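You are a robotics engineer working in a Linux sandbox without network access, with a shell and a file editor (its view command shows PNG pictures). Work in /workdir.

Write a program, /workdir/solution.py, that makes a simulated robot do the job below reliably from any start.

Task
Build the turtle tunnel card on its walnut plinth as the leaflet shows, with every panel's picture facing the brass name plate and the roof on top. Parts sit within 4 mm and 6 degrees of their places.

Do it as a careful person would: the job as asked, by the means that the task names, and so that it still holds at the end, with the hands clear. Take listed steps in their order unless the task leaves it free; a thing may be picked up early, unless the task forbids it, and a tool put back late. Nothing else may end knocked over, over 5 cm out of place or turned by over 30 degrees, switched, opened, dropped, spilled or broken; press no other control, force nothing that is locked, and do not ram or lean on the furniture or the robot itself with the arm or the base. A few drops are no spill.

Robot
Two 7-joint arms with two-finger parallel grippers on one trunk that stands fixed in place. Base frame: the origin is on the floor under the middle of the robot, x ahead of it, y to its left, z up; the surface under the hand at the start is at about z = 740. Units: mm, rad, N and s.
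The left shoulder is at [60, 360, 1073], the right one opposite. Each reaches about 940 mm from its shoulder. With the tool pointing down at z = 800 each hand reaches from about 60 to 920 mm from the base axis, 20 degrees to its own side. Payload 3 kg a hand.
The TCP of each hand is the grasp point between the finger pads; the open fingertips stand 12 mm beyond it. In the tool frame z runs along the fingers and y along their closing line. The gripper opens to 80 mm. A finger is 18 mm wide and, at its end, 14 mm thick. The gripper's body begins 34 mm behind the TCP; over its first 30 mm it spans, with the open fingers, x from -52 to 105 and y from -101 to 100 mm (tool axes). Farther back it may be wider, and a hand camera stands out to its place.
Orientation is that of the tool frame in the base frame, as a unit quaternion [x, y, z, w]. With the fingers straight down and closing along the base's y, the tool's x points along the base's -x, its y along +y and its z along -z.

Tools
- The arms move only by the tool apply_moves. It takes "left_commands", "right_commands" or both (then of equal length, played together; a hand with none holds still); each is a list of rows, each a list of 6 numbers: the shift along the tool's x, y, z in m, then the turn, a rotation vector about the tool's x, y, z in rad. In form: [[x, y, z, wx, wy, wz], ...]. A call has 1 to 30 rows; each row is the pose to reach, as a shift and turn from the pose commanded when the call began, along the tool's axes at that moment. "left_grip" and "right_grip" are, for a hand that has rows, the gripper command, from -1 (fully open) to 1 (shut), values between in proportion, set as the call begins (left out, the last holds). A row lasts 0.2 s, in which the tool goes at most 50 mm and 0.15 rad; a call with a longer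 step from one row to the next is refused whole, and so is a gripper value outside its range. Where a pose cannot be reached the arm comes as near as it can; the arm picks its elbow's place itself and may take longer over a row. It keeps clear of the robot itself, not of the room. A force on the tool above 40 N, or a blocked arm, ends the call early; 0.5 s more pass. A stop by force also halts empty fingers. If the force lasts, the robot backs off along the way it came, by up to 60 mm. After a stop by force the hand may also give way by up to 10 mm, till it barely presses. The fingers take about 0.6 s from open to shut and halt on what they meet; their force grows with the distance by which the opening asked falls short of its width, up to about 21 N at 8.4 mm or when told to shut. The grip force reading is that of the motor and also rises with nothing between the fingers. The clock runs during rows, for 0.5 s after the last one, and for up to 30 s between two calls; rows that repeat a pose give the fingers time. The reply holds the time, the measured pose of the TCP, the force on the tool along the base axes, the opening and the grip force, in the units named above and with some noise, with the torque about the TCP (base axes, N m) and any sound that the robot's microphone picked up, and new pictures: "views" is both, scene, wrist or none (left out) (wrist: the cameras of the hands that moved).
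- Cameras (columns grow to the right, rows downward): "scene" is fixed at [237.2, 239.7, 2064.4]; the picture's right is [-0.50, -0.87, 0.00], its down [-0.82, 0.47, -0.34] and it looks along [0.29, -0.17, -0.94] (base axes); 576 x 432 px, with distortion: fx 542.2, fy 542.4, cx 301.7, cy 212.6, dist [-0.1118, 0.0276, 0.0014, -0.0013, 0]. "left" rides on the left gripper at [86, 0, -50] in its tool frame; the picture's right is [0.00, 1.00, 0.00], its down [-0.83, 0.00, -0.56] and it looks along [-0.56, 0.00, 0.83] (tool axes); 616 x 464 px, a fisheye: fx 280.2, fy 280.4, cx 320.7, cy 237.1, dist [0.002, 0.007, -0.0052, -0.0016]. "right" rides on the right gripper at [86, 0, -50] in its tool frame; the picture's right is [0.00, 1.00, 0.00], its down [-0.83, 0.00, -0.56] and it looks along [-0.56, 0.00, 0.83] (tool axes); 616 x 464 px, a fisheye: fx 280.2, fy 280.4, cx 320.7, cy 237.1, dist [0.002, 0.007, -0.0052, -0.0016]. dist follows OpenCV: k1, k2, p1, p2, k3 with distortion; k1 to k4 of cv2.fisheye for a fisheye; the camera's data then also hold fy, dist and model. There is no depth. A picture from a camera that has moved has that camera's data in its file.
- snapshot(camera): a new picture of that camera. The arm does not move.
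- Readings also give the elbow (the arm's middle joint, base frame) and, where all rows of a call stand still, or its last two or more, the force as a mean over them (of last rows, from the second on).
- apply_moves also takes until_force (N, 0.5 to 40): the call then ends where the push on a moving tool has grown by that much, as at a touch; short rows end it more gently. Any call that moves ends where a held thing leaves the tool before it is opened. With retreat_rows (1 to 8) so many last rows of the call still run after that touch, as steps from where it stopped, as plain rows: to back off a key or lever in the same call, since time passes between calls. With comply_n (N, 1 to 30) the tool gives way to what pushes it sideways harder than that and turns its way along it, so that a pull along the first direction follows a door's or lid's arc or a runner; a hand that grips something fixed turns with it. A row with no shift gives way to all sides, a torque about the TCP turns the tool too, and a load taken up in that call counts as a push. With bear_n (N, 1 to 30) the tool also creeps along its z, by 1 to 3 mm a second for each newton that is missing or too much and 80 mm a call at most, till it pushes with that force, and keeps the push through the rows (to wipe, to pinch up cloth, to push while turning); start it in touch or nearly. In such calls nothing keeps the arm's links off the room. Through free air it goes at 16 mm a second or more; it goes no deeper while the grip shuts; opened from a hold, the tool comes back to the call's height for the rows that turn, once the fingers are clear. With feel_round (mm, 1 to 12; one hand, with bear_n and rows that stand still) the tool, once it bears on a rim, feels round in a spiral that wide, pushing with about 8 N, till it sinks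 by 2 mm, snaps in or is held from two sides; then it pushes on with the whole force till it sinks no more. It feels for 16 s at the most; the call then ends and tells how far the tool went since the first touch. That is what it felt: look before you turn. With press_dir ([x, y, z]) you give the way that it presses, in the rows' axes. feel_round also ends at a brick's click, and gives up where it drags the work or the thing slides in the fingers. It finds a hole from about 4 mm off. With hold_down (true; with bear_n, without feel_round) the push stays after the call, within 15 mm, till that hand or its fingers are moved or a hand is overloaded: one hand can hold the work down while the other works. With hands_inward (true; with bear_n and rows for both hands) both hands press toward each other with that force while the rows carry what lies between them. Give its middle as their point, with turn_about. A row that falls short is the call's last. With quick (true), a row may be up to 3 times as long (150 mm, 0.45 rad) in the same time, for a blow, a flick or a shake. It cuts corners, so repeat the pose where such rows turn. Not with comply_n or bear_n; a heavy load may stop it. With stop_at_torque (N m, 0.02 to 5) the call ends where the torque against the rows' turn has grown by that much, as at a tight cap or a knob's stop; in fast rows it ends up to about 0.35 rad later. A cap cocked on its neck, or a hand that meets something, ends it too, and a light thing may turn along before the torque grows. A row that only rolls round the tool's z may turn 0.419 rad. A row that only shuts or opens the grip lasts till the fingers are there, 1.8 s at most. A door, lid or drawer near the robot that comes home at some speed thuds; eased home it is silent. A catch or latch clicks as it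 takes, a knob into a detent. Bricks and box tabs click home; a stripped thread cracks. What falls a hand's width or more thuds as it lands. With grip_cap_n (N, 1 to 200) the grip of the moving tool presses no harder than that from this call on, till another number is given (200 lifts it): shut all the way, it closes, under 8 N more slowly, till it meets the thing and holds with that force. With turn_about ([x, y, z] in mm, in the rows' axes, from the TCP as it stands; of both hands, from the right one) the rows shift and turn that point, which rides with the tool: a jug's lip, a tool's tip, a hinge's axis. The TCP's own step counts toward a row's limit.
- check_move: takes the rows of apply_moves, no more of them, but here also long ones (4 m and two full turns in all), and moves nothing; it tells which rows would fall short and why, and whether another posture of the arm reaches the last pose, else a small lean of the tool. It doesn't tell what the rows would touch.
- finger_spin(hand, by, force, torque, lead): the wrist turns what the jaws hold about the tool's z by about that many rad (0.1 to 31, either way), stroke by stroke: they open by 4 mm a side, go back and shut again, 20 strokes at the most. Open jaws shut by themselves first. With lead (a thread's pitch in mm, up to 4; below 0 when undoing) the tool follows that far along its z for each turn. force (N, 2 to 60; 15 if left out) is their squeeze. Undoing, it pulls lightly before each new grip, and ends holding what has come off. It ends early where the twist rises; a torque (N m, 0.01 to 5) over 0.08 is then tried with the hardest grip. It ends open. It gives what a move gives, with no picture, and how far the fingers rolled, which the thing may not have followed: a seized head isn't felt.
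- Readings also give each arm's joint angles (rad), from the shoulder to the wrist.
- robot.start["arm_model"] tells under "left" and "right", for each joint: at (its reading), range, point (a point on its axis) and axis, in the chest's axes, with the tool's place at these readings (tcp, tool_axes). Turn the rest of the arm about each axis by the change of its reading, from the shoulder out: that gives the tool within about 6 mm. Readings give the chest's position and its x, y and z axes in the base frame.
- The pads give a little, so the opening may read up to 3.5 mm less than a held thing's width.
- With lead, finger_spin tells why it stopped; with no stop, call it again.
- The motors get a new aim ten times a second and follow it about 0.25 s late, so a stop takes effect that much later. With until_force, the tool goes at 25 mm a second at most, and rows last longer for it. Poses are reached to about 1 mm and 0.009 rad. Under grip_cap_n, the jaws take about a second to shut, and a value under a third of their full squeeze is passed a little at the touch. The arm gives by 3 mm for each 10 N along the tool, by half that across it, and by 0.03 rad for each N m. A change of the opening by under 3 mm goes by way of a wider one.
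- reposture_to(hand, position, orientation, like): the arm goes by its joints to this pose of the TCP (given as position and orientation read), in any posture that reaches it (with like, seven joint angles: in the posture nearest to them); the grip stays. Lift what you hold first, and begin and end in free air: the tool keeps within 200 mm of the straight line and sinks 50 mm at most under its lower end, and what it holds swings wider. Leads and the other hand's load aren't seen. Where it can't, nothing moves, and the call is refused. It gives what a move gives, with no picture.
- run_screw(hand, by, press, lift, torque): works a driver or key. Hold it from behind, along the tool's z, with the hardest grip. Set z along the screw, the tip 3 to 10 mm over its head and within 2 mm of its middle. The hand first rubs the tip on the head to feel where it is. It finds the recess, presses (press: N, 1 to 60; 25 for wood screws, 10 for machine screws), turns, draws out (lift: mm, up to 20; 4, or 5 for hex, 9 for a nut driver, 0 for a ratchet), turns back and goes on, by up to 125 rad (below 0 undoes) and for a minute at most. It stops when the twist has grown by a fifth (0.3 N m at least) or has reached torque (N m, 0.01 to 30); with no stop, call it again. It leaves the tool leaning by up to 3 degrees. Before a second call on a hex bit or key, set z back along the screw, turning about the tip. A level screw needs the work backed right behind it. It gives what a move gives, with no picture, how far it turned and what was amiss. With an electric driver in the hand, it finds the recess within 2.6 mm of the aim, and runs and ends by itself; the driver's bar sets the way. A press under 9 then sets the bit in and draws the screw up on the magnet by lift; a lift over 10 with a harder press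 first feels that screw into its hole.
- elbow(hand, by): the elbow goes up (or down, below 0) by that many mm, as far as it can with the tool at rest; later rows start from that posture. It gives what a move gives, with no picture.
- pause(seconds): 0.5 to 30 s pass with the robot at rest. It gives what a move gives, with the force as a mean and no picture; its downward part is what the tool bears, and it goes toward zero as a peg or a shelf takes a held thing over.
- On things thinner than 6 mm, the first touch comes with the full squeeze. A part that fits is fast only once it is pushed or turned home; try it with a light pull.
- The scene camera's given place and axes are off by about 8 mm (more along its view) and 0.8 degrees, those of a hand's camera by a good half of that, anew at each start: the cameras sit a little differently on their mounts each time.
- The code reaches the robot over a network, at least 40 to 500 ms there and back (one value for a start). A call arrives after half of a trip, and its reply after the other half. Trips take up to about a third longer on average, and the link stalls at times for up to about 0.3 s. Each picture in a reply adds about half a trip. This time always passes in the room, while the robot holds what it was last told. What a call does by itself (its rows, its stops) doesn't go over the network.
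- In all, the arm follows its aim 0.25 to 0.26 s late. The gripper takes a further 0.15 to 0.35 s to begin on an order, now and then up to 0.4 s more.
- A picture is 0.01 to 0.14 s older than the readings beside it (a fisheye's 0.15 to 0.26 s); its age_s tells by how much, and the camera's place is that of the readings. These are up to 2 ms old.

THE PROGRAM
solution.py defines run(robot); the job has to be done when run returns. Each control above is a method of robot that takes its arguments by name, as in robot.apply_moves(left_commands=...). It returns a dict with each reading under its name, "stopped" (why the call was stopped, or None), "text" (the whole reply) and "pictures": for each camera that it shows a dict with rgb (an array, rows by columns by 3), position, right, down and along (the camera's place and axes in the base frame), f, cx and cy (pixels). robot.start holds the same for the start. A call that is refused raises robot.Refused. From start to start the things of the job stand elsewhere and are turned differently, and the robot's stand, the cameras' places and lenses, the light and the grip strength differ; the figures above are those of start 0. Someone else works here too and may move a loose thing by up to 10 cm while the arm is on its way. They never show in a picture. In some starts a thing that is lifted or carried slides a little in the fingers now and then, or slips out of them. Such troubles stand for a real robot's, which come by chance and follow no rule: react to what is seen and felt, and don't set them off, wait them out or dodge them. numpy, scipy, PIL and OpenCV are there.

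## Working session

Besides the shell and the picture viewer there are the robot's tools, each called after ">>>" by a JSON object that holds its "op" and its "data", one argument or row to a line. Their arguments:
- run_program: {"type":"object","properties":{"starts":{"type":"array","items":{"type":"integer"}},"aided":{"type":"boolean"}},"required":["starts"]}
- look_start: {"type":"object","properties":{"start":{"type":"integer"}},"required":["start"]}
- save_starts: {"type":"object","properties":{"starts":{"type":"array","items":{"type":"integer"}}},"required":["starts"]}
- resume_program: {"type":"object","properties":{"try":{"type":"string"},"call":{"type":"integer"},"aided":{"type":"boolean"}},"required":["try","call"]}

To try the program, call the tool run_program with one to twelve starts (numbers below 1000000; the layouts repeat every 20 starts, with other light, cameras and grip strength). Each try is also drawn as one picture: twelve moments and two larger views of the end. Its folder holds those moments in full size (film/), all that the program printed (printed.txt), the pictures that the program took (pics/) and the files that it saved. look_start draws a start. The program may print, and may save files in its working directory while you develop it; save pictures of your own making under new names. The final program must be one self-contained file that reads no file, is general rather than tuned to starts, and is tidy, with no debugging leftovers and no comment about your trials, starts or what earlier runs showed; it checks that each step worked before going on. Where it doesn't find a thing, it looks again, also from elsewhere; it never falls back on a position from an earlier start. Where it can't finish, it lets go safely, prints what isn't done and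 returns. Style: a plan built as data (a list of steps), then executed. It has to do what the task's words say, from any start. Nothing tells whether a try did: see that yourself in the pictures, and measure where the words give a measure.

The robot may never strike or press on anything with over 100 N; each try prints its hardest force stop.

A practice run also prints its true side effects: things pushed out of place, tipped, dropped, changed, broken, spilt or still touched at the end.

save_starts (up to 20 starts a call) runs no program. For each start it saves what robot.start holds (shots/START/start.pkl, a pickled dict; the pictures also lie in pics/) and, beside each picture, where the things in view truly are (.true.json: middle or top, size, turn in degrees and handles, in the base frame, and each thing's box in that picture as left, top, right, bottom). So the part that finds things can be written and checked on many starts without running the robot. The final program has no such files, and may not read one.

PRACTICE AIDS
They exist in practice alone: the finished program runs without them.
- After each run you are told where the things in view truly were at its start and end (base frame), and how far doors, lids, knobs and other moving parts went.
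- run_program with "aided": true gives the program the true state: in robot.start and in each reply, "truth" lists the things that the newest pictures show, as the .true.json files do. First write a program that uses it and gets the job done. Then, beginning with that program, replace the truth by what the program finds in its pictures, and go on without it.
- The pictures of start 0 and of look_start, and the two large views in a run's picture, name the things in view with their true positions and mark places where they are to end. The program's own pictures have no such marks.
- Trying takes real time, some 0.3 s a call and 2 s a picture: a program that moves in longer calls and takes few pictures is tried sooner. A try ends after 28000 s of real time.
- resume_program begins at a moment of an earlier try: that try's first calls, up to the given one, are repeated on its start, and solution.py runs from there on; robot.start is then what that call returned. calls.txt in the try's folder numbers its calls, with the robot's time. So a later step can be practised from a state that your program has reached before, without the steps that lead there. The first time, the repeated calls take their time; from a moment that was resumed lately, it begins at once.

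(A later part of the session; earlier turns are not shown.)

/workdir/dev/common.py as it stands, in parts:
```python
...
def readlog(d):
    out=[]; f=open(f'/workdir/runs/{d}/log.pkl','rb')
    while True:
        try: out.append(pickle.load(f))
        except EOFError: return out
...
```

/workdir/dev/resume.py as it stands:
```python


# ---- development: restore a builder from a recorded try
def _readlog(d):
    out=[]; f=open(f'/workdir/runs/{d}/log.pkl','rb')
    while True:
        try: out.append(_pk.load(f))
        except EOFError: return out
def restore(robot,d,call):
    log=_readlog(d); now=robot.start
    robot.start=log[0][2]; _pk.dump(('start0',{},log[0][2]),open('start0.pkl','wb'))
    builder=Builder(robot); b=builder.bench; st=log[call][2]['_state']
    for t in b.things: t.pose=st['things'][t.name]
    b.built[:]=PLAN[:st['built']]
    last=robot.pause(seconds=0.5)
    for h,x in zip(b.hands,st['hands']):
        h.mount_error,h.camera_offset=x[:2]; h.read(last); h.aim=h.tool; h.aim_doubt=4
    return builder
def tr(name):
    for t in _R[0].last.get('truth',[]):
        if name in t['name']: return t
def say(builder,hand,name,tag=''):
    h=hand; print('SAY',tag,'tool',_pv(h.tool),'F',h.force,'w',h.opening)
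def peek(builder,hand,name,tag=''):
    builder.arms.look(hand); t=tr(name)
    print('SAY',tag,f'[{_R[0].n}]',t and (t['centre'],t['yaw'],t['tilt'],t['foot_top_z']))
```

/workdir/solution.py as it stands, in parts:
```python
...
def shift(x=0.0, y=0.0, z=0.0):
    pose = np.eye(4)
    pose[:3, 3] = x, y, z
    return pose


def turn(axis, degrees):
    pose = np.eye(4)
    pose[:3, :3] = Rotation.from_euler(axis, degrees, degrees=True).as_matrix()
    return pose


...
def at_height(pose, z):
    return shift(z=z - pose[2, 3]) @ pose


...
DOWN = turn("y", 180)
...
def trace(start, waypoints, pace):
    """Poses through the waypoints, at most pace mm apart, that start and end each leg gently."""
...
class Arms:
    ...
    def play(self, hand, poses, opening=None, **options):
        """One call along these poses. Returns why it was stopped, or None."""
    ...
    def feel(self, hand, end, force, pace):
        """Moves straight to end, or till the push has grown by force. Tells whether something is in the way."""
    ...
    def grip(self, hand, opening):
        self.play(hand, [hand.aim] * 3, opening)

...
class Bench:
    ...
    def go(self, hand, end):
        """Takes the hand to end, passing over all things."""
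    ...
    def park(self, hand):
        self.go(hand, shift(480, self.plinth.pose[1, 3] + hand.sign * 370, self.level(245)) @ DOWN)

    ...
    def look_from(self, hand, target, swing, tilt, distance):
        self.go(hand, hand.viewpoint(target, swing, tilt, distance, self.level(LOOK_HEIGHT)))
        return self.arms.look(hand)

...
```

View /tmp/m.png

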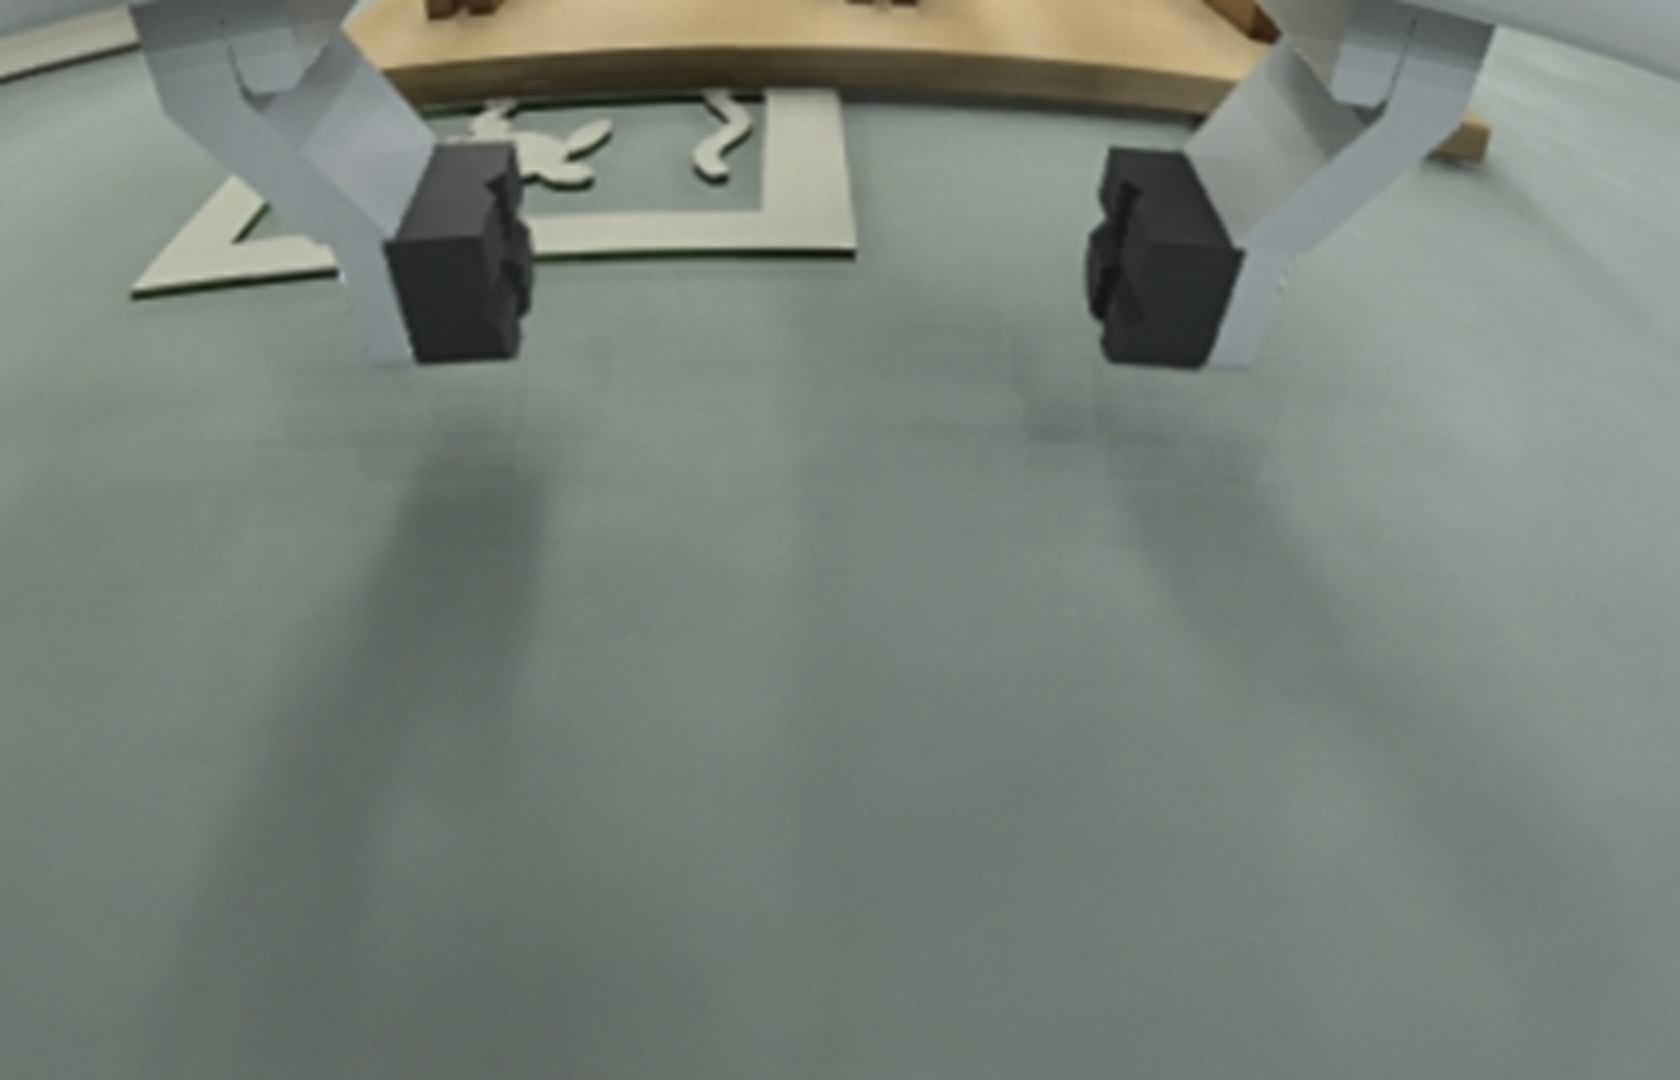

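```bash
cd /workdir; cat > dev/x14.py <<'E'
def hook(frame,u,w,theta,opening,roll=0):
    return frame@shift(u,0,w)@turn('x',roll)@turn('y',theta)@shift(-opening/2,0,12)@turn('z',-90)@DOWN
def scoop(B,TH,op,w0,ground,cap):
    b=B.bench; A=B.arms; L,R=b.hands
    t=tr('green'); Lp=110
    F=shift(t['centre'][0],t['centre'][1],ground)@turn('z',t['yaw']+180)@shift(-55)
    th=np.radians(TH); face=(758-ground-w0)*np.tan(th)
    s=hook(F,Lp-face+4,w0,TH,op)
    b.go(L,shift(z=30)@s); A.grip(L,op)
    print('SAY',TH,A.feel(L,s,3,3)); say(B,L,'green','down')
    s=hook(F,Lp-face-1,w0,TH,op)
    print('SAY',A.feel(L,s,3,2)); say(B,L,'green','in')
    A.play(L,[L.aim]*8,0,grip_cap_n=cap); say(B,L,'','closed'); peek(B,L,'green')
    s=L.aim
    for a,z in ((0,5),(5,15),(15,35),(35,60)):
        st=A.play(L,[shift(0,Lp*(np.cos(p)-1),Lp*np.sin(p))@s for p in np.radians(np.linspace(a,z,8)[1:])],until_force=15)
        say(B,L,'',f'{z} {str(st)[:60]}'); peek(B,L,'green')
        if L.opening<0.5: break
def _run(robot):
    B=restore(robot,'015_start14',182); b=B.bench; A=B.arms; L,R=b.hands
    A.play(L,trace(L.aim,[shift(z=40)@L.aim],10)); peek(B,L,'green')
    scoop(B,28,26,11,740,200)
E
cat src/*.py dev/rec.py dev/resume.py dev/x14.py > solution.py
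```

```text
(no output)
```

>>> {"op": "resume_program", "data": {
  "try": "016_start14",
  "call": 200,
  "aided": true
}}

```text
start 14: the program ran to its end; ended at 411 s after 19 calls; force stops 0; side effects: tunnel green is still touched; picture: runs/031_start14/film.png
truly, at the start (base frame, mm): grooved side wall middle [722.0, 104.0, 805.0], turned -90.0 degrees; grooved side wall middle [722.0, -144.0, 805.0], turned 90.0 degrees; cream window panel middle [770.0, -252.0, 791.0], turned -90.0 degrees; pink coral panel middle [589.0, 212.0, 791.0], turned -90.0 degrees; green turtle panel middle [770.0, 212.0, 791.0], turned -90.0 degrees; teal wave panel middle [700.0, -252.0, 791.0], turned -90.0 degrees; blue bubble panel middle [680.0, 212.0, 791.0], turned -90.0 degrees; walnut roof middle [564.0, -213.0, 764.0], turned -21.0 degrees; walnut plinth middle [680.0, -20.0, 763.0], turned -90.0 degrees; tunnel card board middle [677.0, -20.0, 752.0], turned -90.0 degrees; tunnel card leaflet middle [942.0, -20.0, 873.0], turned -90.0 degrees
truly, at the end (base frame, mm): grooved side wall middle [686.0, 37.0, 813.0], turned -90.0 degrees; grooved side wall middle [686.0, -77.0, 813.0], turned 90.0 degrees; cream window panel middle [770.0, -252.0, 791.0], turned -90.0 degrees; pink coral panel middle [589.0, 212.0, 791.0], turned -90.0 degrees; green turtle panel middle [734.0, 195.0, 856.0], turned -87.0 degrees; teal wave panel middle [704.0, -20.0, 815.0], turned -90.0 degrees; blue bubble panel middle [722.0, -19.0, 815.0], turned -90.0 degrees; walnut roof middle [564.0, -213.0, 764.0], turned -21.0 degrees; walnut plinth middle [679.0, -20.0, 763.0], turned -90.0 degrees; tunnel card board middle [677.0, -20.0, 752.0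], turned -90.0 degrees; tunnel card leaflet middle [942.0, -20.0, 873.0], turned -90.0 degrees
SAY  [3] ([731.0, 257.0, 758.0], -90.0, 99, [751.0, 766.0])
SAY 28 False
SAY down tool [ 730.8   306.7   767.1  -152.23    0.11 -179.97] F [0.02 0.02 0.6 ] w 26.2
SAY False
SAY in tool [ 730.5   302.4   766.9  -152.23    0.14  179.92] F [-0.07  0.   -0.06] w 26.2
SAY closed tool [ 730.5   302.6   767.2  -151.62    0.11 -179.97] F [0.14 0.04 0.78] w 11.4
SAY  [11] ([734.0, 251.0, 761.0], -87.0, 95, [756.0, 767.0])
SAY 5 None tool [ 731.1   301.4   776.3  -151.65    0.14  179.92] F [ 0.2 -0.4  0.2] w 11.3
SAY  [13] ([734.0, 250.0, 770.0], -87.0, 95, [765.0, 775.0])
SAY 15 None tool [ 730.8   298.    795.9  -151.65    0.14  179.92] F [ 0.8 -0.4  0.1] w 11.3
SAY  [15] ([734.0, 246.0, 790.0], -87.0, 95, [785.0, 794.0])
SAY 35 None tool [ 730.    281.6   830.3  -151.65    0.03  179.89] F [-0.1  0.1  0.2] w 11.3
SAY  [17] ([733.0, 230.0, 824.0], -87.0, 95, [819.0, 829.0])
SAY 60 None tool [ 731.4   246.2   862.8  -151.65    0.14  179.92] F [ 0.3 -0.8  0.1] w 11.3
SAY  [19] ([734.0, 195.0, 856.0], -87.0, 95, [852.0, 861.0])
```

```bash
cd /workdir; sed -n 104,116p runs/012_start14/calls.txt | tr '\n' ';'; cat > dev/x15.py <<'E'
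def hook(frame,u,w,theta,opening,roll=0,flip=0):
    return frame@shift(u,0,w)@turn('x',roll)@turn('y',theta)@shift(-opening/2,0,12)@turn('z',-90+flip)@DOWN
def scoop(B,name,TH,op,w0,ground,flip,side):
    b=B.bench; A=B.arms; L,R=b.hands
    t=tr(name); Lp=110
    F=shift(t['centre'][0],t['centre'][1],ground)@turn('z',t['yaw']+180)@shift(-55,side)
    th=np.radians(TH); face=(758-ground-w0)*np.tan(th)
    s=hook(F,Lp-face+4,w0,TH,op,0,flip)
    b.go(L,shift(z=90)@s); A.grip(L,op)
    print('SAY',TH,A.feel(L,s,3,5)); say(B,L,'green','down')
    s=at_height(hook(F,Lp-face-1,w0,TH,op,0,flip),L.aim[2,3])
    print('SAY',A.feel(L,s,3,2)); say(B,L,'green','in')
    A.play(L,[L.aim]*8,0); say(B,L,'','closed'); peek(B,L,name)
    s=L.aim
    for a,z in ((0,5),(5,15),(15,35),(35,55),(55,73)):
        st=A.play(L,[shift(0,Lp*(np.cos(p)-1),Lp*np.sin(p))@s for p in np.radians(np.linspace(a,z,8)[1:])],until_force=15)
        say(B,L,'',f'{z} {str(st)[:60]}'); peek(B,L,name)
        if L.opening<0.5: break
def _run(robot):
    B=restore(robot,'012_start14',114); b=B.bench; A=B.arms; L,R=b.hands
    b.park(R); b.look_from(L,np.array([640,202,755.]),150,0,220); peek(B,L,'blue')
    scoop(B,'blue',17,24,4.6,751,180,-5)
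E
cat src/*.py dev/rec.py dev/resume.py dev/x15.py > solution.py
```

```text
104 202.5 s apply_moves;105 204.6 s apply_moves;106 206.2 s apply_moves;107 208.8 s reposture_to;108 210.6 s reposture_to;109 212.4 s reposture_to;110 214.7 s apply_moves;111 216.1 s apply_moves;112 217.6 s reposture_to;113 219.3 s reposture_to;114 219.6 s snapshot;115 222.2 s reposture_to;116 222.5 s snapshot;
```

>>> {"op": "resume_program", "data": {
  "try": "012_start14",
  "call": 114,
  "aided": true
}}

```text
start 14: the program ran to its end; ended at 240 s after 13 calls; force stops 0; side effects: none; picture: runs/032_start14/film.png
truly, at the start (base frame, mm): grooved side wall middle [722.0, 104.0, 805.0], turned -90.0 degrees; grooved side wall middle [722.0, -144.0, 805.0], turned 90.0 degrees; cream window panel middle [770.0, -252.0, 791.0], turned -90.0 degrees; pink coral panel middle [589.0, 212.0, 791.0], turned -90.0 degrees; green turtle panel middle [770.0, 212.0, 791.0], turned -90.0 degrees; teal wave panel middle [700.0, -252.0, 791.0], turned -90.0 degrees; blue bubble panel middle [680.0, 212.0, 791.0], turned -90.0 degrees; walnut roof middle [564.0, -213.0, 764.0], turned -21.0 degrees; walnut plinth middle [680.0, -20.0, 763.0], turned -90.0 degrees; tunnel card board middle [677.0, -20.0, 752.0], turned -90.0 degrees; tunnel card leaflet middle [942.0, -20.0, 873.0], turned -90.0 degrees
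truly, at the end (base frame, mm): grooved side wall middle [687.0, 37.0, 813.0], turned -90.0 degrees; grooved side wall middle [687.0, -77.0, 813.0], turned 90.0 degrees; cream window panel middle [770.0, -252.0, 791.0], turned -90.0 degrees; pink coral panel middle [589.0, 212.0, 791.0], turned -90.0 degrees; green turtle panel middle [770.0, 212.0, 791.0], turned -90.0 degrees; teal wave panel middle [700.0, -252.0, 791.0], turned -90.0 degrees; blue bubble panel middle [645.0, 183.0, 759.0], turned -87.0 degrees; walnut roof middle [564.0, -213.0, 764.0], turned -21.0 degrees; tunnel card board middle [677.0, -20.0, 752.0], turned -90.0 degrees; walnut plinth middle [679.0, -20.0, 763.0], turned -90.0 degrees; tunnel card leaflet middle [942.0, -20.0, 873.0], turned -90.0 degrees
SAY  [4] ([639.0, 198.0, 758.0], -90.0, 99, [751.0, 766.0])
SAY 17 False
SAY down tool [644.6  248.8  770.6  162.86   0.02   0.11] F [-0.01  0.01 -0.21] w 23.7
SAY False
SAY in tool [644.1  243.4  770.8  162.86   0.02   0.11] F [ 0.    0.21 -0.04] w 23.7
SAY closed tool [644.6  244.   772.3  162.86  -0.1    0.13] F [-1.21  1.06  3.81] w 0.0
SAY  [11] ([645.0, 184.0, 760.0], -87.0, 100, [751.0, 768.0])
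SAY 5 None tool [644.   243.7  779.8  162.86   0.02   0.11] F [ 0.1  0.2 -0.2] w 0.0
SAY  [13] ([645.0, 183.0, 759.0], -87.0, 100, [751.0, 767.0])
```

```bash
cd /workdir/dev; python - <<'E'
from common import *
for n,kw,r in readlog('023_start14')[1:]:
    print(n[:6],kw.get('grip_cap_n'),kw.get('left_grip'),r['left_position'],r['left_contact_force'],r.get('left_mean force'),r['left_gripper_width'],r['left_grip_force'],r['text'].split('\n')[-1][:80])
E
```

```text
pause None None [480.3, 349.5, 1018.9] [0.6, 0.1, 1.0] [-0.02, -0.01, -0.12] 80.2 0.1 head pan, tilt: [-0.089, 0.78]
repost None None [480.2, 349.4, 1018.8] [-0.1, 0.1, 0.4] None 80.2 0.0 head pan, tilt: [-0.089, 0.78]
repost None None [480.4, 349.0, 1019.0] [-0.3, -0.2, 0.5] None 80.2 0.0 head pan, tilt: [-0.089, 0.78]
repost None None [581.9, 212.1, 908.8] [-0.7, 0.4, 0.1] None 80.2 0.1 head pan, tilt: [-0.089, 0.78]
apply_ None None [581.9, 212.1, 861.6] [-0.7, 0.0, -0.9] None 80.2 0.0 head pan, tilt: [-0.089, 0.78]
apply_ None 0.4 [581.8, 212.1, 861.5] [-0.2, 0.0, -0.7] [-0.16, 0.02, -0.01] 23.8 0.1 head pan, tilt: [-0.089, 0.78]
apply_ None None [586.1, 212.6, 826.6] [1.6, 0.2, -0.1] None 23.8 0.0 head pan, tilt: [-0.089, 0.78]
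apply_ 4 1.0 [585.8, 212.5, 826.7] [-0.6, 0.7, -0.5] [-0.59, -0.06, 0.11] 1.8 20.2 head pan, tilt: [-0.089, 0.78]
apply_ None None [586.4, 212.4, 826.7] [-2.2, 0.4, 7.4] [-2.53, 0.66, 6.4] 1.8 20.1 head pan, tilt: [-0.089, 0.78]
apply_ None None [586.7, 212.3, 826.7] [-4.2, 1.0, 14.2] [-3.49, 1.31, 14.46] 1.8 20.1 head pan, tilt: [-0.089, 0.78]
apply_ None None [587.4, 212.2, 819.6] [-1.8, 0.4, 6.8] [-2.15, 0.83, 11.31] 2.4 4.8 head pan, tilt: [-0.089, 0.78]
apply_ None 0.4 [587.1, 212.2, 819.6] [0.6, 0.4, -0.3] [-0.38, -0.01, -0.04] 24.1 0.0 head pan, tilt: [-0.089, 0.78]
apply_ None None [585.7, 212.3, 825.9] [0.6, 0.7, 0.6] None 24.1 0.1 head pan, tilt: [-0.089, 0.78]
apply_ 8 1.0 [585.5, 212.3, 825.8] [-0.4, 0.1, 0.1] [-0.33, -0.03, -0.02] 1.8 7.1 head pan, tilt: [-0.089, 0.78]
apply_ None None [586.2, 211.9, 825.8] [-1.7, 1.7, 6.5] [-1.31, 1.08, 6.23] 1.8 7.7 head pan, tilt: [-0.089, 0.78]
apply_ None None [587.7, 211.6, 825.4] [-2.3, 2.1, 12.2] [-2.5, 1.44, 12.17] 2.0 8.3 head pan, tilt: [-0.089, 0.78]
apply_ None None [588.3, 211.2, 825.5] [-3.1, 1.9, 18.7] [-3.11, 2.13, 18.7] 2.1 9.1 head pan, tilt: [-0.089, 0.78]
apply_ None 0.4 [587.0, 211.3, 825.3] [-0.9, 0.4, 0.0] [-0.32, -0.16, 0.06] 23.8 0.0 head pan, tilt: [-0.089, 0.78]
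apply_ None None [585.5, 211.7, 825.8] [0.1, 0.3, 0.0] None 23.8 0.2 head pan, tilt: [-0.089, 0.78]
```

```bash
cd /workdir; wc -l src/*.py dev/*.py; cat src/a_geometry.py src/b_shapes.py
```

```text
    84 src/a_geometry.py
   136 src/b_shapes.py
   166 src/c_vision.py
    64 src/d_search.py
   195 src/e_motion.py
    71 src/f_plan.py
   420 src/g_builder.py
  1136 dev/_all.py
    48 dev/base.py
    39 dev/common.py
    24 dev/ex1.py
    17 dev/ex2.py
    15 dev/ex3.py
    13 dev/ex4.py
    12 dev/fit1.py
    11 dev/fit2.py
    12 dev/mont.py
    62 dev/rec.py
    26 dev/resume.py
    28 dev/show.py
    12 dev/sumry.py
    25 dev/t1.py
    54 dev/t10.py
    17 dev/t11.py
     8 dev/t12.py
    19 dev/t13.py
    16 dev/t14.py
     6 dev/t2.py
    23 dev/t3.py
    25 dev/t4.py
    46 dev/t5.py
    13 dev/t6.py
    12 dev/t7.py
    35 dev/t8.py
    19 dev/t9.py
   110 dev/vis.py
    19 dev/x1.py
    19 dev/x10.py
    22 dev/x11.py
    12 dev/x12.py
    20 dev/x13.py
    22 dev/x14.py
    22 dev/x15.py
    12 dev/x2.py
    20 dev/x3.py
    15 dev/x4.py
    10 dev/x5.py
    21 dev/x6.py
    20 dev/x7.py
    11 dev/x8.py
    24 dev/x9.py
  3288 total
"""Builds the turtle tunnel card: two walls, five picture panels and the roof.

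Poses are 4x4 matrices in the base frame, lengths are mm. In the frame of every
part x points to the back of the finished card, y to its left and z up.
"""
from dataclasses import dataclass, replace
from itertools import product

import cv2
import numpy as np
from scipy.spatial.transform import Rotation


# ------------------------------------------------------------------ geometry

def shift(x=0.0, y=0.0, z=0.0):
    pose = np.eye(4)
    pose[:3, 3] = x, y, z
    return pose


def turn(axis, degrees):
    pose = np.eye(4)
    pose[:3, :3] = Rotation.from_euler(axis, degrees, degrees=True).as_matrix()
    return pose


def from_vector(vector):
    """Pose from a shift (mm) and a rotation vector (rad)."""
    pose = shift(*vector[:3])
    pose[:3, :3] = Rotation.from_rotvec(vector[3:]).as_matrix()
    return pose


def pose_from(position, axes):
    pose = shift(*position)
    pose[:3, :3] = Rotation.from_matrix(np.array(axes).T).as_matrix()
    return pose


def to_vector(pose):
    return np.r_[pose[:3, 3], Rotation.from_matrix(pose[:3, :3]).as_rotvec()]


def inverse(pose):
    return np.linalg.inv(pose)


def transform(pose, points):
    return np.asarray(points) @ pose[:3, :3].T + pose[:3, 3]


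def between(start, end, share):
    return start @ from_vector(share * to_vector(inverse(start) @ end))


def gap(first, second):
    """Distance (mm) and angle (degrees) between two poses."""
    vector = to_vector(inverse(first) @ second)
    return np.linalg.norm(vector[:3]), np.degrees(np.linalg.norm(vector[3:]))


def heading(pose):
    return np.degrees(np.arctan2(pose[1, 0], pose[0, 0]))


def at_height(pose, z):
    return shift(z=z - pose[2, 3]) @ pose


def span(limit, step):
    """Evenly spaced values from -limit to limit."""
    return np.linspace(-limit, limit, 2 * int(round(limit / step)) + 1)


def crosses_box(origin, points, low, high):
    """Tells for each point whether the line from origin to it runs through the box."""
    direction = points - origin
    direction = np.where(np.abs(direction) < 1e-9, 1e-9, direction)
    first, second = (low - origin) / direction, (high - origin) / direction
    enter = np.minimum(first, second).max(axis=1)
    leave = np.maximum(first, second).min(axis=1)
    return (enter < leave) & (enter < 1) & (leave > 0)


# ------------------------------------------------------------------ the parts of the kit

TABLE_Z = 740.0
BOARD_THICKNESS = 11.0
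PLINTH_HEIGHT = 23.0
SLOT_Y = 56.55
WALL_HEIGHT = 82.0
TAB_HEIGHT = 11.0
TAB_Y = SLOT_Y + 3.0
TENON_DEPTH = 15.0
GROOVE_PITCH = 18.0
PANEL_HEIGHT = 80.0
ROOF_THICKNESS = 6.0
ROOF_HEIGHT = 27.0
AXES = np.eye(3)
NO_FACE = np.zeros(3)


class Shape:
    """Solid boxes, and sample points along the edges that show in a picture.

    A sample holds its place, the edge's direction, a direction across the edge,
    whether that side is brighter (1), darker (-1) or either (0), and the normals
    of two faces: it shows where just one of them is turned to the camera.
    A pair is two points, one on the part's own colour and one just off it.
    """

    def __init__(self):
        self.boxes = []
        self.samples = np.empty((0, 16))
        self.pairs = np.empty((0, 2, 3))

    def pair(self, on, off):
        """Adds a pair and its mirror image in y."""
        pair = np.array([on, off], float)
        self.pairs = np.concatenate([self.pairs, [pair, pair * (1, -1, 1)]])

    def line(self, start, end, across, brighter, face, other_face):
        start, end = np.array(start, float), np.array(end, float)
        length = np.linalg.norm(end - start)
        count = max(1, int(length / 3))
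        margin = min(1.5 / length, 0.35)
        shares = margin + (1 - 2 * margin) * (np.arange(count) + 0.5) / count
        rest = np.r_[(end - start) / length, across, face, other_face, brighter]
        rows = np.c_[start + np.outer(shares, end - start), np.tile(rest, (count, 1))]
        self.samples = np.vstack([self.samples, rows])
        return self

    def box(self, low, high, brighter=0, without=()):
        """A solid box and its outline, leaving out the edges of the faces (axis, side) given."""
        corners = np.array([low, high], float)
        self.boxes.append(corners)
        for along, i, j in product(range(3), (0, 1), (0, 1)):
            u, v = (along + 1) % 3, (along + 2) % 3
            if (u, i) in without or (v, j) in without:
                continue
            ends = corners.copy()
            ends[:, u], ends[:, v] = corners[i, u], corners[j, v]
            faces = AXES[u] * (2 * i - 1), AXES[v] * (2 * j - 1)
            self.line(*ends, -faces[0] - faces[1], brighter, *faces)
        return self

    def add(self, other, pose):
        """Takes in the boxes and edges of another shape, which stands square to this one."""
        directions = (other.samples[:, 3:15].reshape(-1, 3) @ pose[:3, :3].T).reshape(-1, 12)
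        self.samples = np.vstack([self.samples, np.c_[transform(pose, other.samples[:, :3]), directions, other.samples[:, 15]]])
        self.boxes += [np.sort(transform(pose, box), axis=0) for box in other.boxes]

    def patch(self, centre, half_x, half_y, brighter):
        """A rectangle on an upper face that is brighter or darker than that face."""
        for side in (-1, 1):
            for a, b in ((AXES[0] * half_x, AXES[1] * half_y), (AXES[1] * half_y, AXES[0] * half_x)):
                middle = np.array(centre) + side * a
                self.line(middle - b, middle + b, -side * a / np.linalg.norm(a), brighter, AXES[2], NO_FACE)
        return self


def plinth_shape():
    shape = Shape().box((-67.7, -75, -PLINTH_HEIGHT), (52.9, 75, 0), -1, without=[(2, 0)])
    shape.patch((-57.9, 0, 1.2), 6, 35, 1)
    for side in (-1, 1):
        shape.patch((0, side * SLOT_Y, 0), 30.3, 6.3, -1)
    for x in (-22, 0, 22):
        shape.pair((x, SLOT_Y - 12, 0), (x, SLOT_Y, 0))
        shape.pair((x, SLOT_Y + 12, 0), (x, SLOT_Y, 0))
        shape.pair((2 * x - 8, 69, 0), (2 * x - 8, 85, 0))
        shape.pair((46, 35 + x, 0), (61, 35 + x, 0))
    for y in (6, 17, 28):
        shape.pair((-45, y, 0), (-58, y, 0))
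    shape.pair((-58, 44, 0), (-58, 29, 0))
    for end in (-1, 1):
        shape.pair((end * 37, SLOT_Y, 0), (end * 24, SLOT_Y, 0))
    return shape


def wall_shape():
    """The origin is under the wall's body, and the grooves face its -y."""
    shape = Shape().box((-47.8, -6, 0), (47.8, 6, WALL_HEIGHT))
    shape.box((-15, 0, WALL_HEIGHT), (15, 6, WALL_HEIGHT + TAB_HEIGHT - 1), without=[(2, 0), (2, 1)])
    for groove, side in product(range(-2, 3), (-1, 1)):
        x = groove * GROOVE_PITCH
        across = -side * AXES[0]
        shape.line((x + side * 1.3, -6, 8), (x + side * 1.3, -6, WALL_HEIGHT - 6), across, -1, -AXES[1], NO_FACE)
        shape.line((x + side * 2.35, -6, WALL_HEIGHT), (x + side * 2.35, 0, WALL_HEIGHT), across, -1, AXES[2], NO_FACE)
    pairs = [((x + 5, -6, z), (x, -6, z)) for x in GROOVE_PITCH * np.arange(-2, 3) for z in (25, 65)]
    pairs += [((x, y, WALL_HEIGHT), (x, 3.3 * y, WALL_HEIGHT)) for x in (-43, -27, 27, 43) for y in (-3, 3)]
    pairs += [((end * 44, y, z), (end * 52, y, z)) for end in (-1, 1) for y, z in ((3, 82), (-6, 50), (-6, 20))]
    shape.pairs = np.array(pairs, float)
    return shape


def panel_shape():
    """The origin is under the panel, and the picture faces its -x."""
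    shape = Shape().box((-1, -55, 0), (1, 55, PANEL_HEIGHT))
    behind_holder = (shape.samples[:, 2] == 0) & (np.abs(shape.samples[:, 1]) < 44)
    shape.samples = shape.samples[~behind_holder]
    for z in range(10, 76, 9):
        shape.pair((-1, 51.5, z), (0, 59, z))
    for y in range(7, 52, 11):
        shape.pair((-1, y, 77), (0, y, 86))
    shape.pair((-1, 49, 5), (-1, 49, -6))
    return shape


def roof_shape():
    shape = Shape().box((-50, -72, 0), (50, 72, ROOF_THICKNESS), -1)
    shape.boxes.append(np.array([(-7, -25, ROOF_THICKNESS), (7, 25, ROOF_HEIGHT)]))
    for side in (-1, 1):
        shape.patch((0, side * TAB_Y, ROOF_THICKNESS), 15.8, 3.9, -1)
        for y in (10, 35, 60):
            shape.pair((side * 43, y, ROOF_THICKNESS), (side * 58, y, 0))
        for x in (14, 40):
            shape.pair((side * x, 67, ROOF_THICKNESS), (side * x, 80, 0))
    return shape
```

```bash
cd /workdir; cat src/c_vision.py src/d_search.py
```

```text
# ------------------------------------------------------------------ seeing

FISHEYE_RIM = 295.0


def hand_boxes(opening):
    """Boxes in the tool frame that hold the gripper's body and its fingers."""
    inner = opening / 2
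    boxes = [((-35, -101, -260), (35, 101, -33))]
    for low, high in (((-10, inner - 1, -7), (10, inner + 15, 13)), ((-12, inner + 5, -34), (12, inner + 26, -5))):
        boxes += [(low, high), ((low[0], -high[1], low[2]), (high[0], -low[1], high[2]))]
    return [np.array(box, float) for box in boxes]


class View:
    """One picture, with its camera and the solids that stood in its way."""

    def __init__(self, picture, hand=None, solids=()):
        self.picture, self.hand, self.solids = picture, hand, list(solids)
        self.given = pose_from(picture["position"], [picture["right"], picture["down"], picture["along"]])
        self.image = cv2.GaussianBlur(picture["rgb"].astype(np.float32), (0, 0), 0.6)

    @property
    def camera(self):
        if self.hand is None:
            return self.given
        return shift(*-self.hand.camera_offset) @ self.given @ self.hand.mount_error

    def pixels(self, points):
        """Pixels of points that are given in the camera's frame."""
        picture = self.picture
        x, y, z = points[..., 0], points[..., 1], points[..., 2]
        k = [float(value) for value in picture["dist"]]
        if picture["model"] == "fisheye":
            radius = np.hypot(x, y) + 1e-6
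            angle = np.minimum(np.arctan2(radius, z), 1.3)
            a = angle * angle
            scale = angle * (1 + a * (k[0] + a * (k[1] + a * (k[2] + a * k[3])))) / radius
            x, y = x * scale, y * scale
        else:
            z = np.maximum(z, 1)
            x, y = x / z, y / z
            a = x * x + y * y
            scale = 1 + a * (k[0] + a * (k[1] + a * k[4]))
            x, y = (x * scale + 2 * k[2] * x * y + k[3] * (a + 2 * x * x),
                    y * scale + k[2] * (a + 2 * y * y) + 2 * k[3] * x * y)
        return np.stack([picture["cx"] + picture["f"] * x, picture["cy"] + picture["fy"] * y], axis=-1)

    def project(self, points):
        return self.pixels(transform(inverse(self.camera), points))

    def within(self, pixels):
        height, width = self.image.shape[:2]
        u, v = pixels[..., 0], pixels[..., 1]
        inside = (u > 4) & (v > 4) & (u < width - 5) & (v < height - 5)
        if self.picture["model"] == "fisheye":
            inside &= np.hypot(u - self.picture["cx"], v - self.picture["cy"]) < FISHEYE_RIM
        return inside

    def sees(self, points, things):
        """Tells which points lie in the picture with no hand or thing before them."""
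        seen = self.within(self.project(points))
        solids = self.solids + [(thing.pose, thing.shape.boxes) for thing in things if thing.pose is not None]
        for pose, boxes in solids:
            back = inverse(pose)
            origin, local = transform(back, self.camera[:3, 3]), transform(back, points)
            for low, high in boxes:
                seen &= ~crosses_box(origin, local, low + 0.2, high - 0.2)
        return seen

    def edge_samples(self, thing, things):
        samples = thing.shape.samples
        sight = transform(inverse(thing.pose), self.camera[:3, 3]) - samples[:, :3]
        facing = [(sight * samples[:, k:k + 3]).sum(axis=1) > 0 for k in (9, 12)]
        samples = samples[facing[0] != facing[1]]
        return samples[self.sees(transform(thing.pose, samples[:, :3]), things)]

    def find_edges(self, pose, samples, radius):
        """Looks across each sample for its edge: (found, offset in pixels, normal in the picture)."""
        place = self.project(transform(pose, samples[:, :3]))
        along = self.project(transform(pose, samples[:, :3] + 0.5 * samples[:, 3:6])) - place
        across = self.project(transform(pose, samples[:, :3] + 0.5 * samples[:, 6:9])) - place
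        along /= np.linalg.norm(along, axis=1, keepdims=True) + 1e-9
        normal = along[:, ::-1] * (-1, 1)
        normal *= np.where((across * normal).sum(axis=1) < 0, -1, 1)[:, None]
        steps = np.arange(-radius - 1, radius + 1.01, 0.25)
        profile = 0
        for side in (-1, 0, 1):
            spots = ((place + side * along)[:, None] + steps[:, None] * normal[:, None]).astype(np.float32)
            profile = profile + cv2.remap(self.image, spots, None, cv2.INTER_CUBIC) / 3
        slope, steps = profile[:, 4:] - profile[:, :-4], steps[2:-2]
        strength = np.sqrt((slope ** 2).mean(axis=2))
        strength[slope.sum(axis=2) * samples[:, 15:] < 0] = 0
        middle = strength[:, 1:-1]
        peaks = (middle >= strength[:, :-2]) & (middle > strength[:, 2:]) & (middle > 3)
        merit = peaks * np.sqrt(middle) * np.exp(-0.5 * (steps[1:-1] / radius) ** 2)
        best, rows = merit.argmax(axis=1) + 1, np.arange(len(samples))
        before, top, after = (strength[rows, best + k] for k in (-1, 0, 1))
        offset = steps[best] + 0.125 * (before - after) / np.minimum(before - 2 * top + after, -1e-6)
        return peaks.any(axis=1), offset, normal


def freedom(x, y, z, roll, pitch, yaw):
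    """How far a pose may be off along (mm) and about (degrees) its own axes."""
    return np.r_[x, y, z, np.radians([roll, pitch, yaw])]


PROBES = [from_vector(1e-4 * row) for row in np.eye(6)]
WIDE = (12, 10, 8, 6, 4, 3, 2, 2)
NARROW = (5, 4, 3, 2, 2)


def fit(unknown, views, things, radii=NARROW, mounts=None):
    """Moves things till their edges match the pictures.

    unknown maps each thing to its freedom; things are all that may hide them;
    mounts maps hands to the freedom of their cameras, which are corrected along with them.
    """
    hands = mounts or {}
    owners = list(unknown) + list(hands)
    firsts = [thing.pose for thing in unknown] + [hand.mount_error for hand in hands]
    stiffness = 1 / np.concatenate([*unknown.values(), *hands.values()]) ** 2
    state = np.zeros(6 * len(owners))
    for radius in radii:
        slopes, offsets = [np.zeros((0, len(state)))], [np.zeros(0)]
        for view, thing in product(views, unknown):
            samples = view.edge_samples(thing, things)
            if not len(samples):
                continue
            found, offset, normal = view.find_edges(thing.pose, samples, radius)
            points, normal = samples[found, :3], normal[found]
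            relative = inverse(view.camera) @ thing.pose
            varied = {thing: [relative @ probe for probe in PROBES]}
            if view.hand in hands:
                varied[view.hand] = [inverse(probe) @ relative for probe in PROBES]
            place = view.pixels(transform(relative, points))
            slope = np.zeros((len(points), len(state)))
            for owner, poses in varied.items():
                for k, pose in enumerate(poses):
                    moved = view.pixels(transform(pose, points)) - place
                    slope[:, 6 * owners.index(owner) + k] = (moved * normal).sum(axis=1) / 1e-4
            slopes.append(slope)
            offsets.append(offset[found])
        slope, offset = np.vstack(slopes), np.concatenate(offsets)
        step = np.zeros_like(state)
        for scale in np.geomspace(radius, radius / 5, 10):
            weight = 1 / (1 + ((offset - slope @ step) / scale) ** 2) ** 2 / scale
            normal_matrix = slope.T @ (slope * weight[:, None]) + np.diag(stiffness)
            step = np.linalg.solve(normal_matrix, slope.T @ (weight * offset) - stiffness * state)
        state += step
        for owner, first, vector in zip(owners, firsts, state.reshape(-1, 6)):
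            setattr(owner, "pose" if owner in unknown else "mount_error", first @ from_vector(vector))


def support(thing, views, things):
    """Share of the thing's visible edge samples that the pictures bear out."""
    hits = total = 0
    for view in views:
        samples = view.edge_samples(thing, things)
        if len(samples):
            found, offset, _ = view.find_edges(thing.pose, samples, 2)
            hits += np.count_nonzero(found & (np.abs(offset) < 1))
            total += len(samples)
    return hits / max(total, 30)


def likeness(tones, colour):
    """How like the colour the tones (logarithms of red, green and blue) are, from 0 to 1."""
    difference = tones - np.log(np.array(colour, np.float32))
    brightness = difference.mean(axis=-1)
    tint = ((difference - brightness[..., None]) ** 2).sum(axis=-1)
    return np.exp(-0.5 * (tint / 0.2 ** 2 + (brightness / 0.5) ** 2))


def resemblance(thing, views, poses, pairs):
    """For each pose, how well the thing's colour ends in the pictures where the pairs say that it does."""
    points = pairs.reshape(-1, 3).astype(np.float32)
    total = np.zeros(len(poses))
    for view in views:
        tones = np.log(cv2.GaussianBlur(view.image, (0, 0), 0.7) + 4)
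        alike = likeness(tones, thing.colour).ravel()
        tones = tones.reshape(-1, 3)
        for first in range(0, len(poses), 20000):
            relative = (inverse(view.camera) @ poses[first:first + 20000]).astype(np.float32)
            pixels = view.pixels(points @ relative[:, :3, :3].transpose(0, 2, 1) + relative[:, None, :3, 3])
            inside = view.within(pixels)
            index = np.where(inside, np.rint(pixels) @ np.float32([1, view.image.shape[1]]), 0).astype(int)
            on, off = index[:, 0::2], index[:, 1::2]
            contrast = np.minimum(np.abs(tones[on] - tones[off]) @ np.float32([1.2, 1.2, 1.2]), 1)
            total[first:first + 20000] += (alike[on] * contrast * (inside[:, 0::2] & inside[:, 1::2])).mean(axis=1)
    return total / len(views)


def spread_poses(centre, reach_x, reach_y, step, orientations):
    """Every orientation at every point of a level grid about the centre."""
    x, y = np.meshgrid(span(reach_x, step), span(reach_y, step))
    poses = np.repeat((centre @ np.array(orientations))[:, None], x.size, axis=1)
    poses[:, :, :3, 3] += np.outer(x, centre[:3, 0]) + np.outer(y, centre[:3, 1])
    return poses.reshape(-1, 4, 4)


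def likeliest(thing, views, poses, count):
    """The few distinct poses that resemble the pictures most, each with its resemblance."""
    pairs = thing.shape.pairs
    for stride, keep in ((7, 30000), (3, 3000)):
        if len(poses) > keep:
            poses = poses[np.argsort(-resemblance(thing, views, poses, pairs[::stride]))[:keep]]
    merits = resemblance(thing, views, poses, pairs)
    chosen = []
    for index in np.argsort(-merits)[:500]:
        if all(np.any(np.greater(gap(poses[index], pose), (8, 12))) for pose, _ in chosen):
            chosen.append((poses[index], merits[index]))
            if len(chosen) == count:
                break
    return chosen


def settle(thing, guesses, loose, views, things, radii=WIDE):
    """Fits the thing from each guess and keeps the best. Returns how well the pictures bear that out."""
    results = []
    for guess in guesses:
        thing.pose = guess
        fit({thing: loose}, views, things, radii)
        backing = support(thing, views, things)
        results.append((backing * np.sqrt(resemblance(thing, views, thing.pose[None], thing.shape.pairs)[0] + 0.01),
                        backing, thing.pose))
    _, backing, thing.pose = max(results, key=lambda result: result[0])
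    return backing
```

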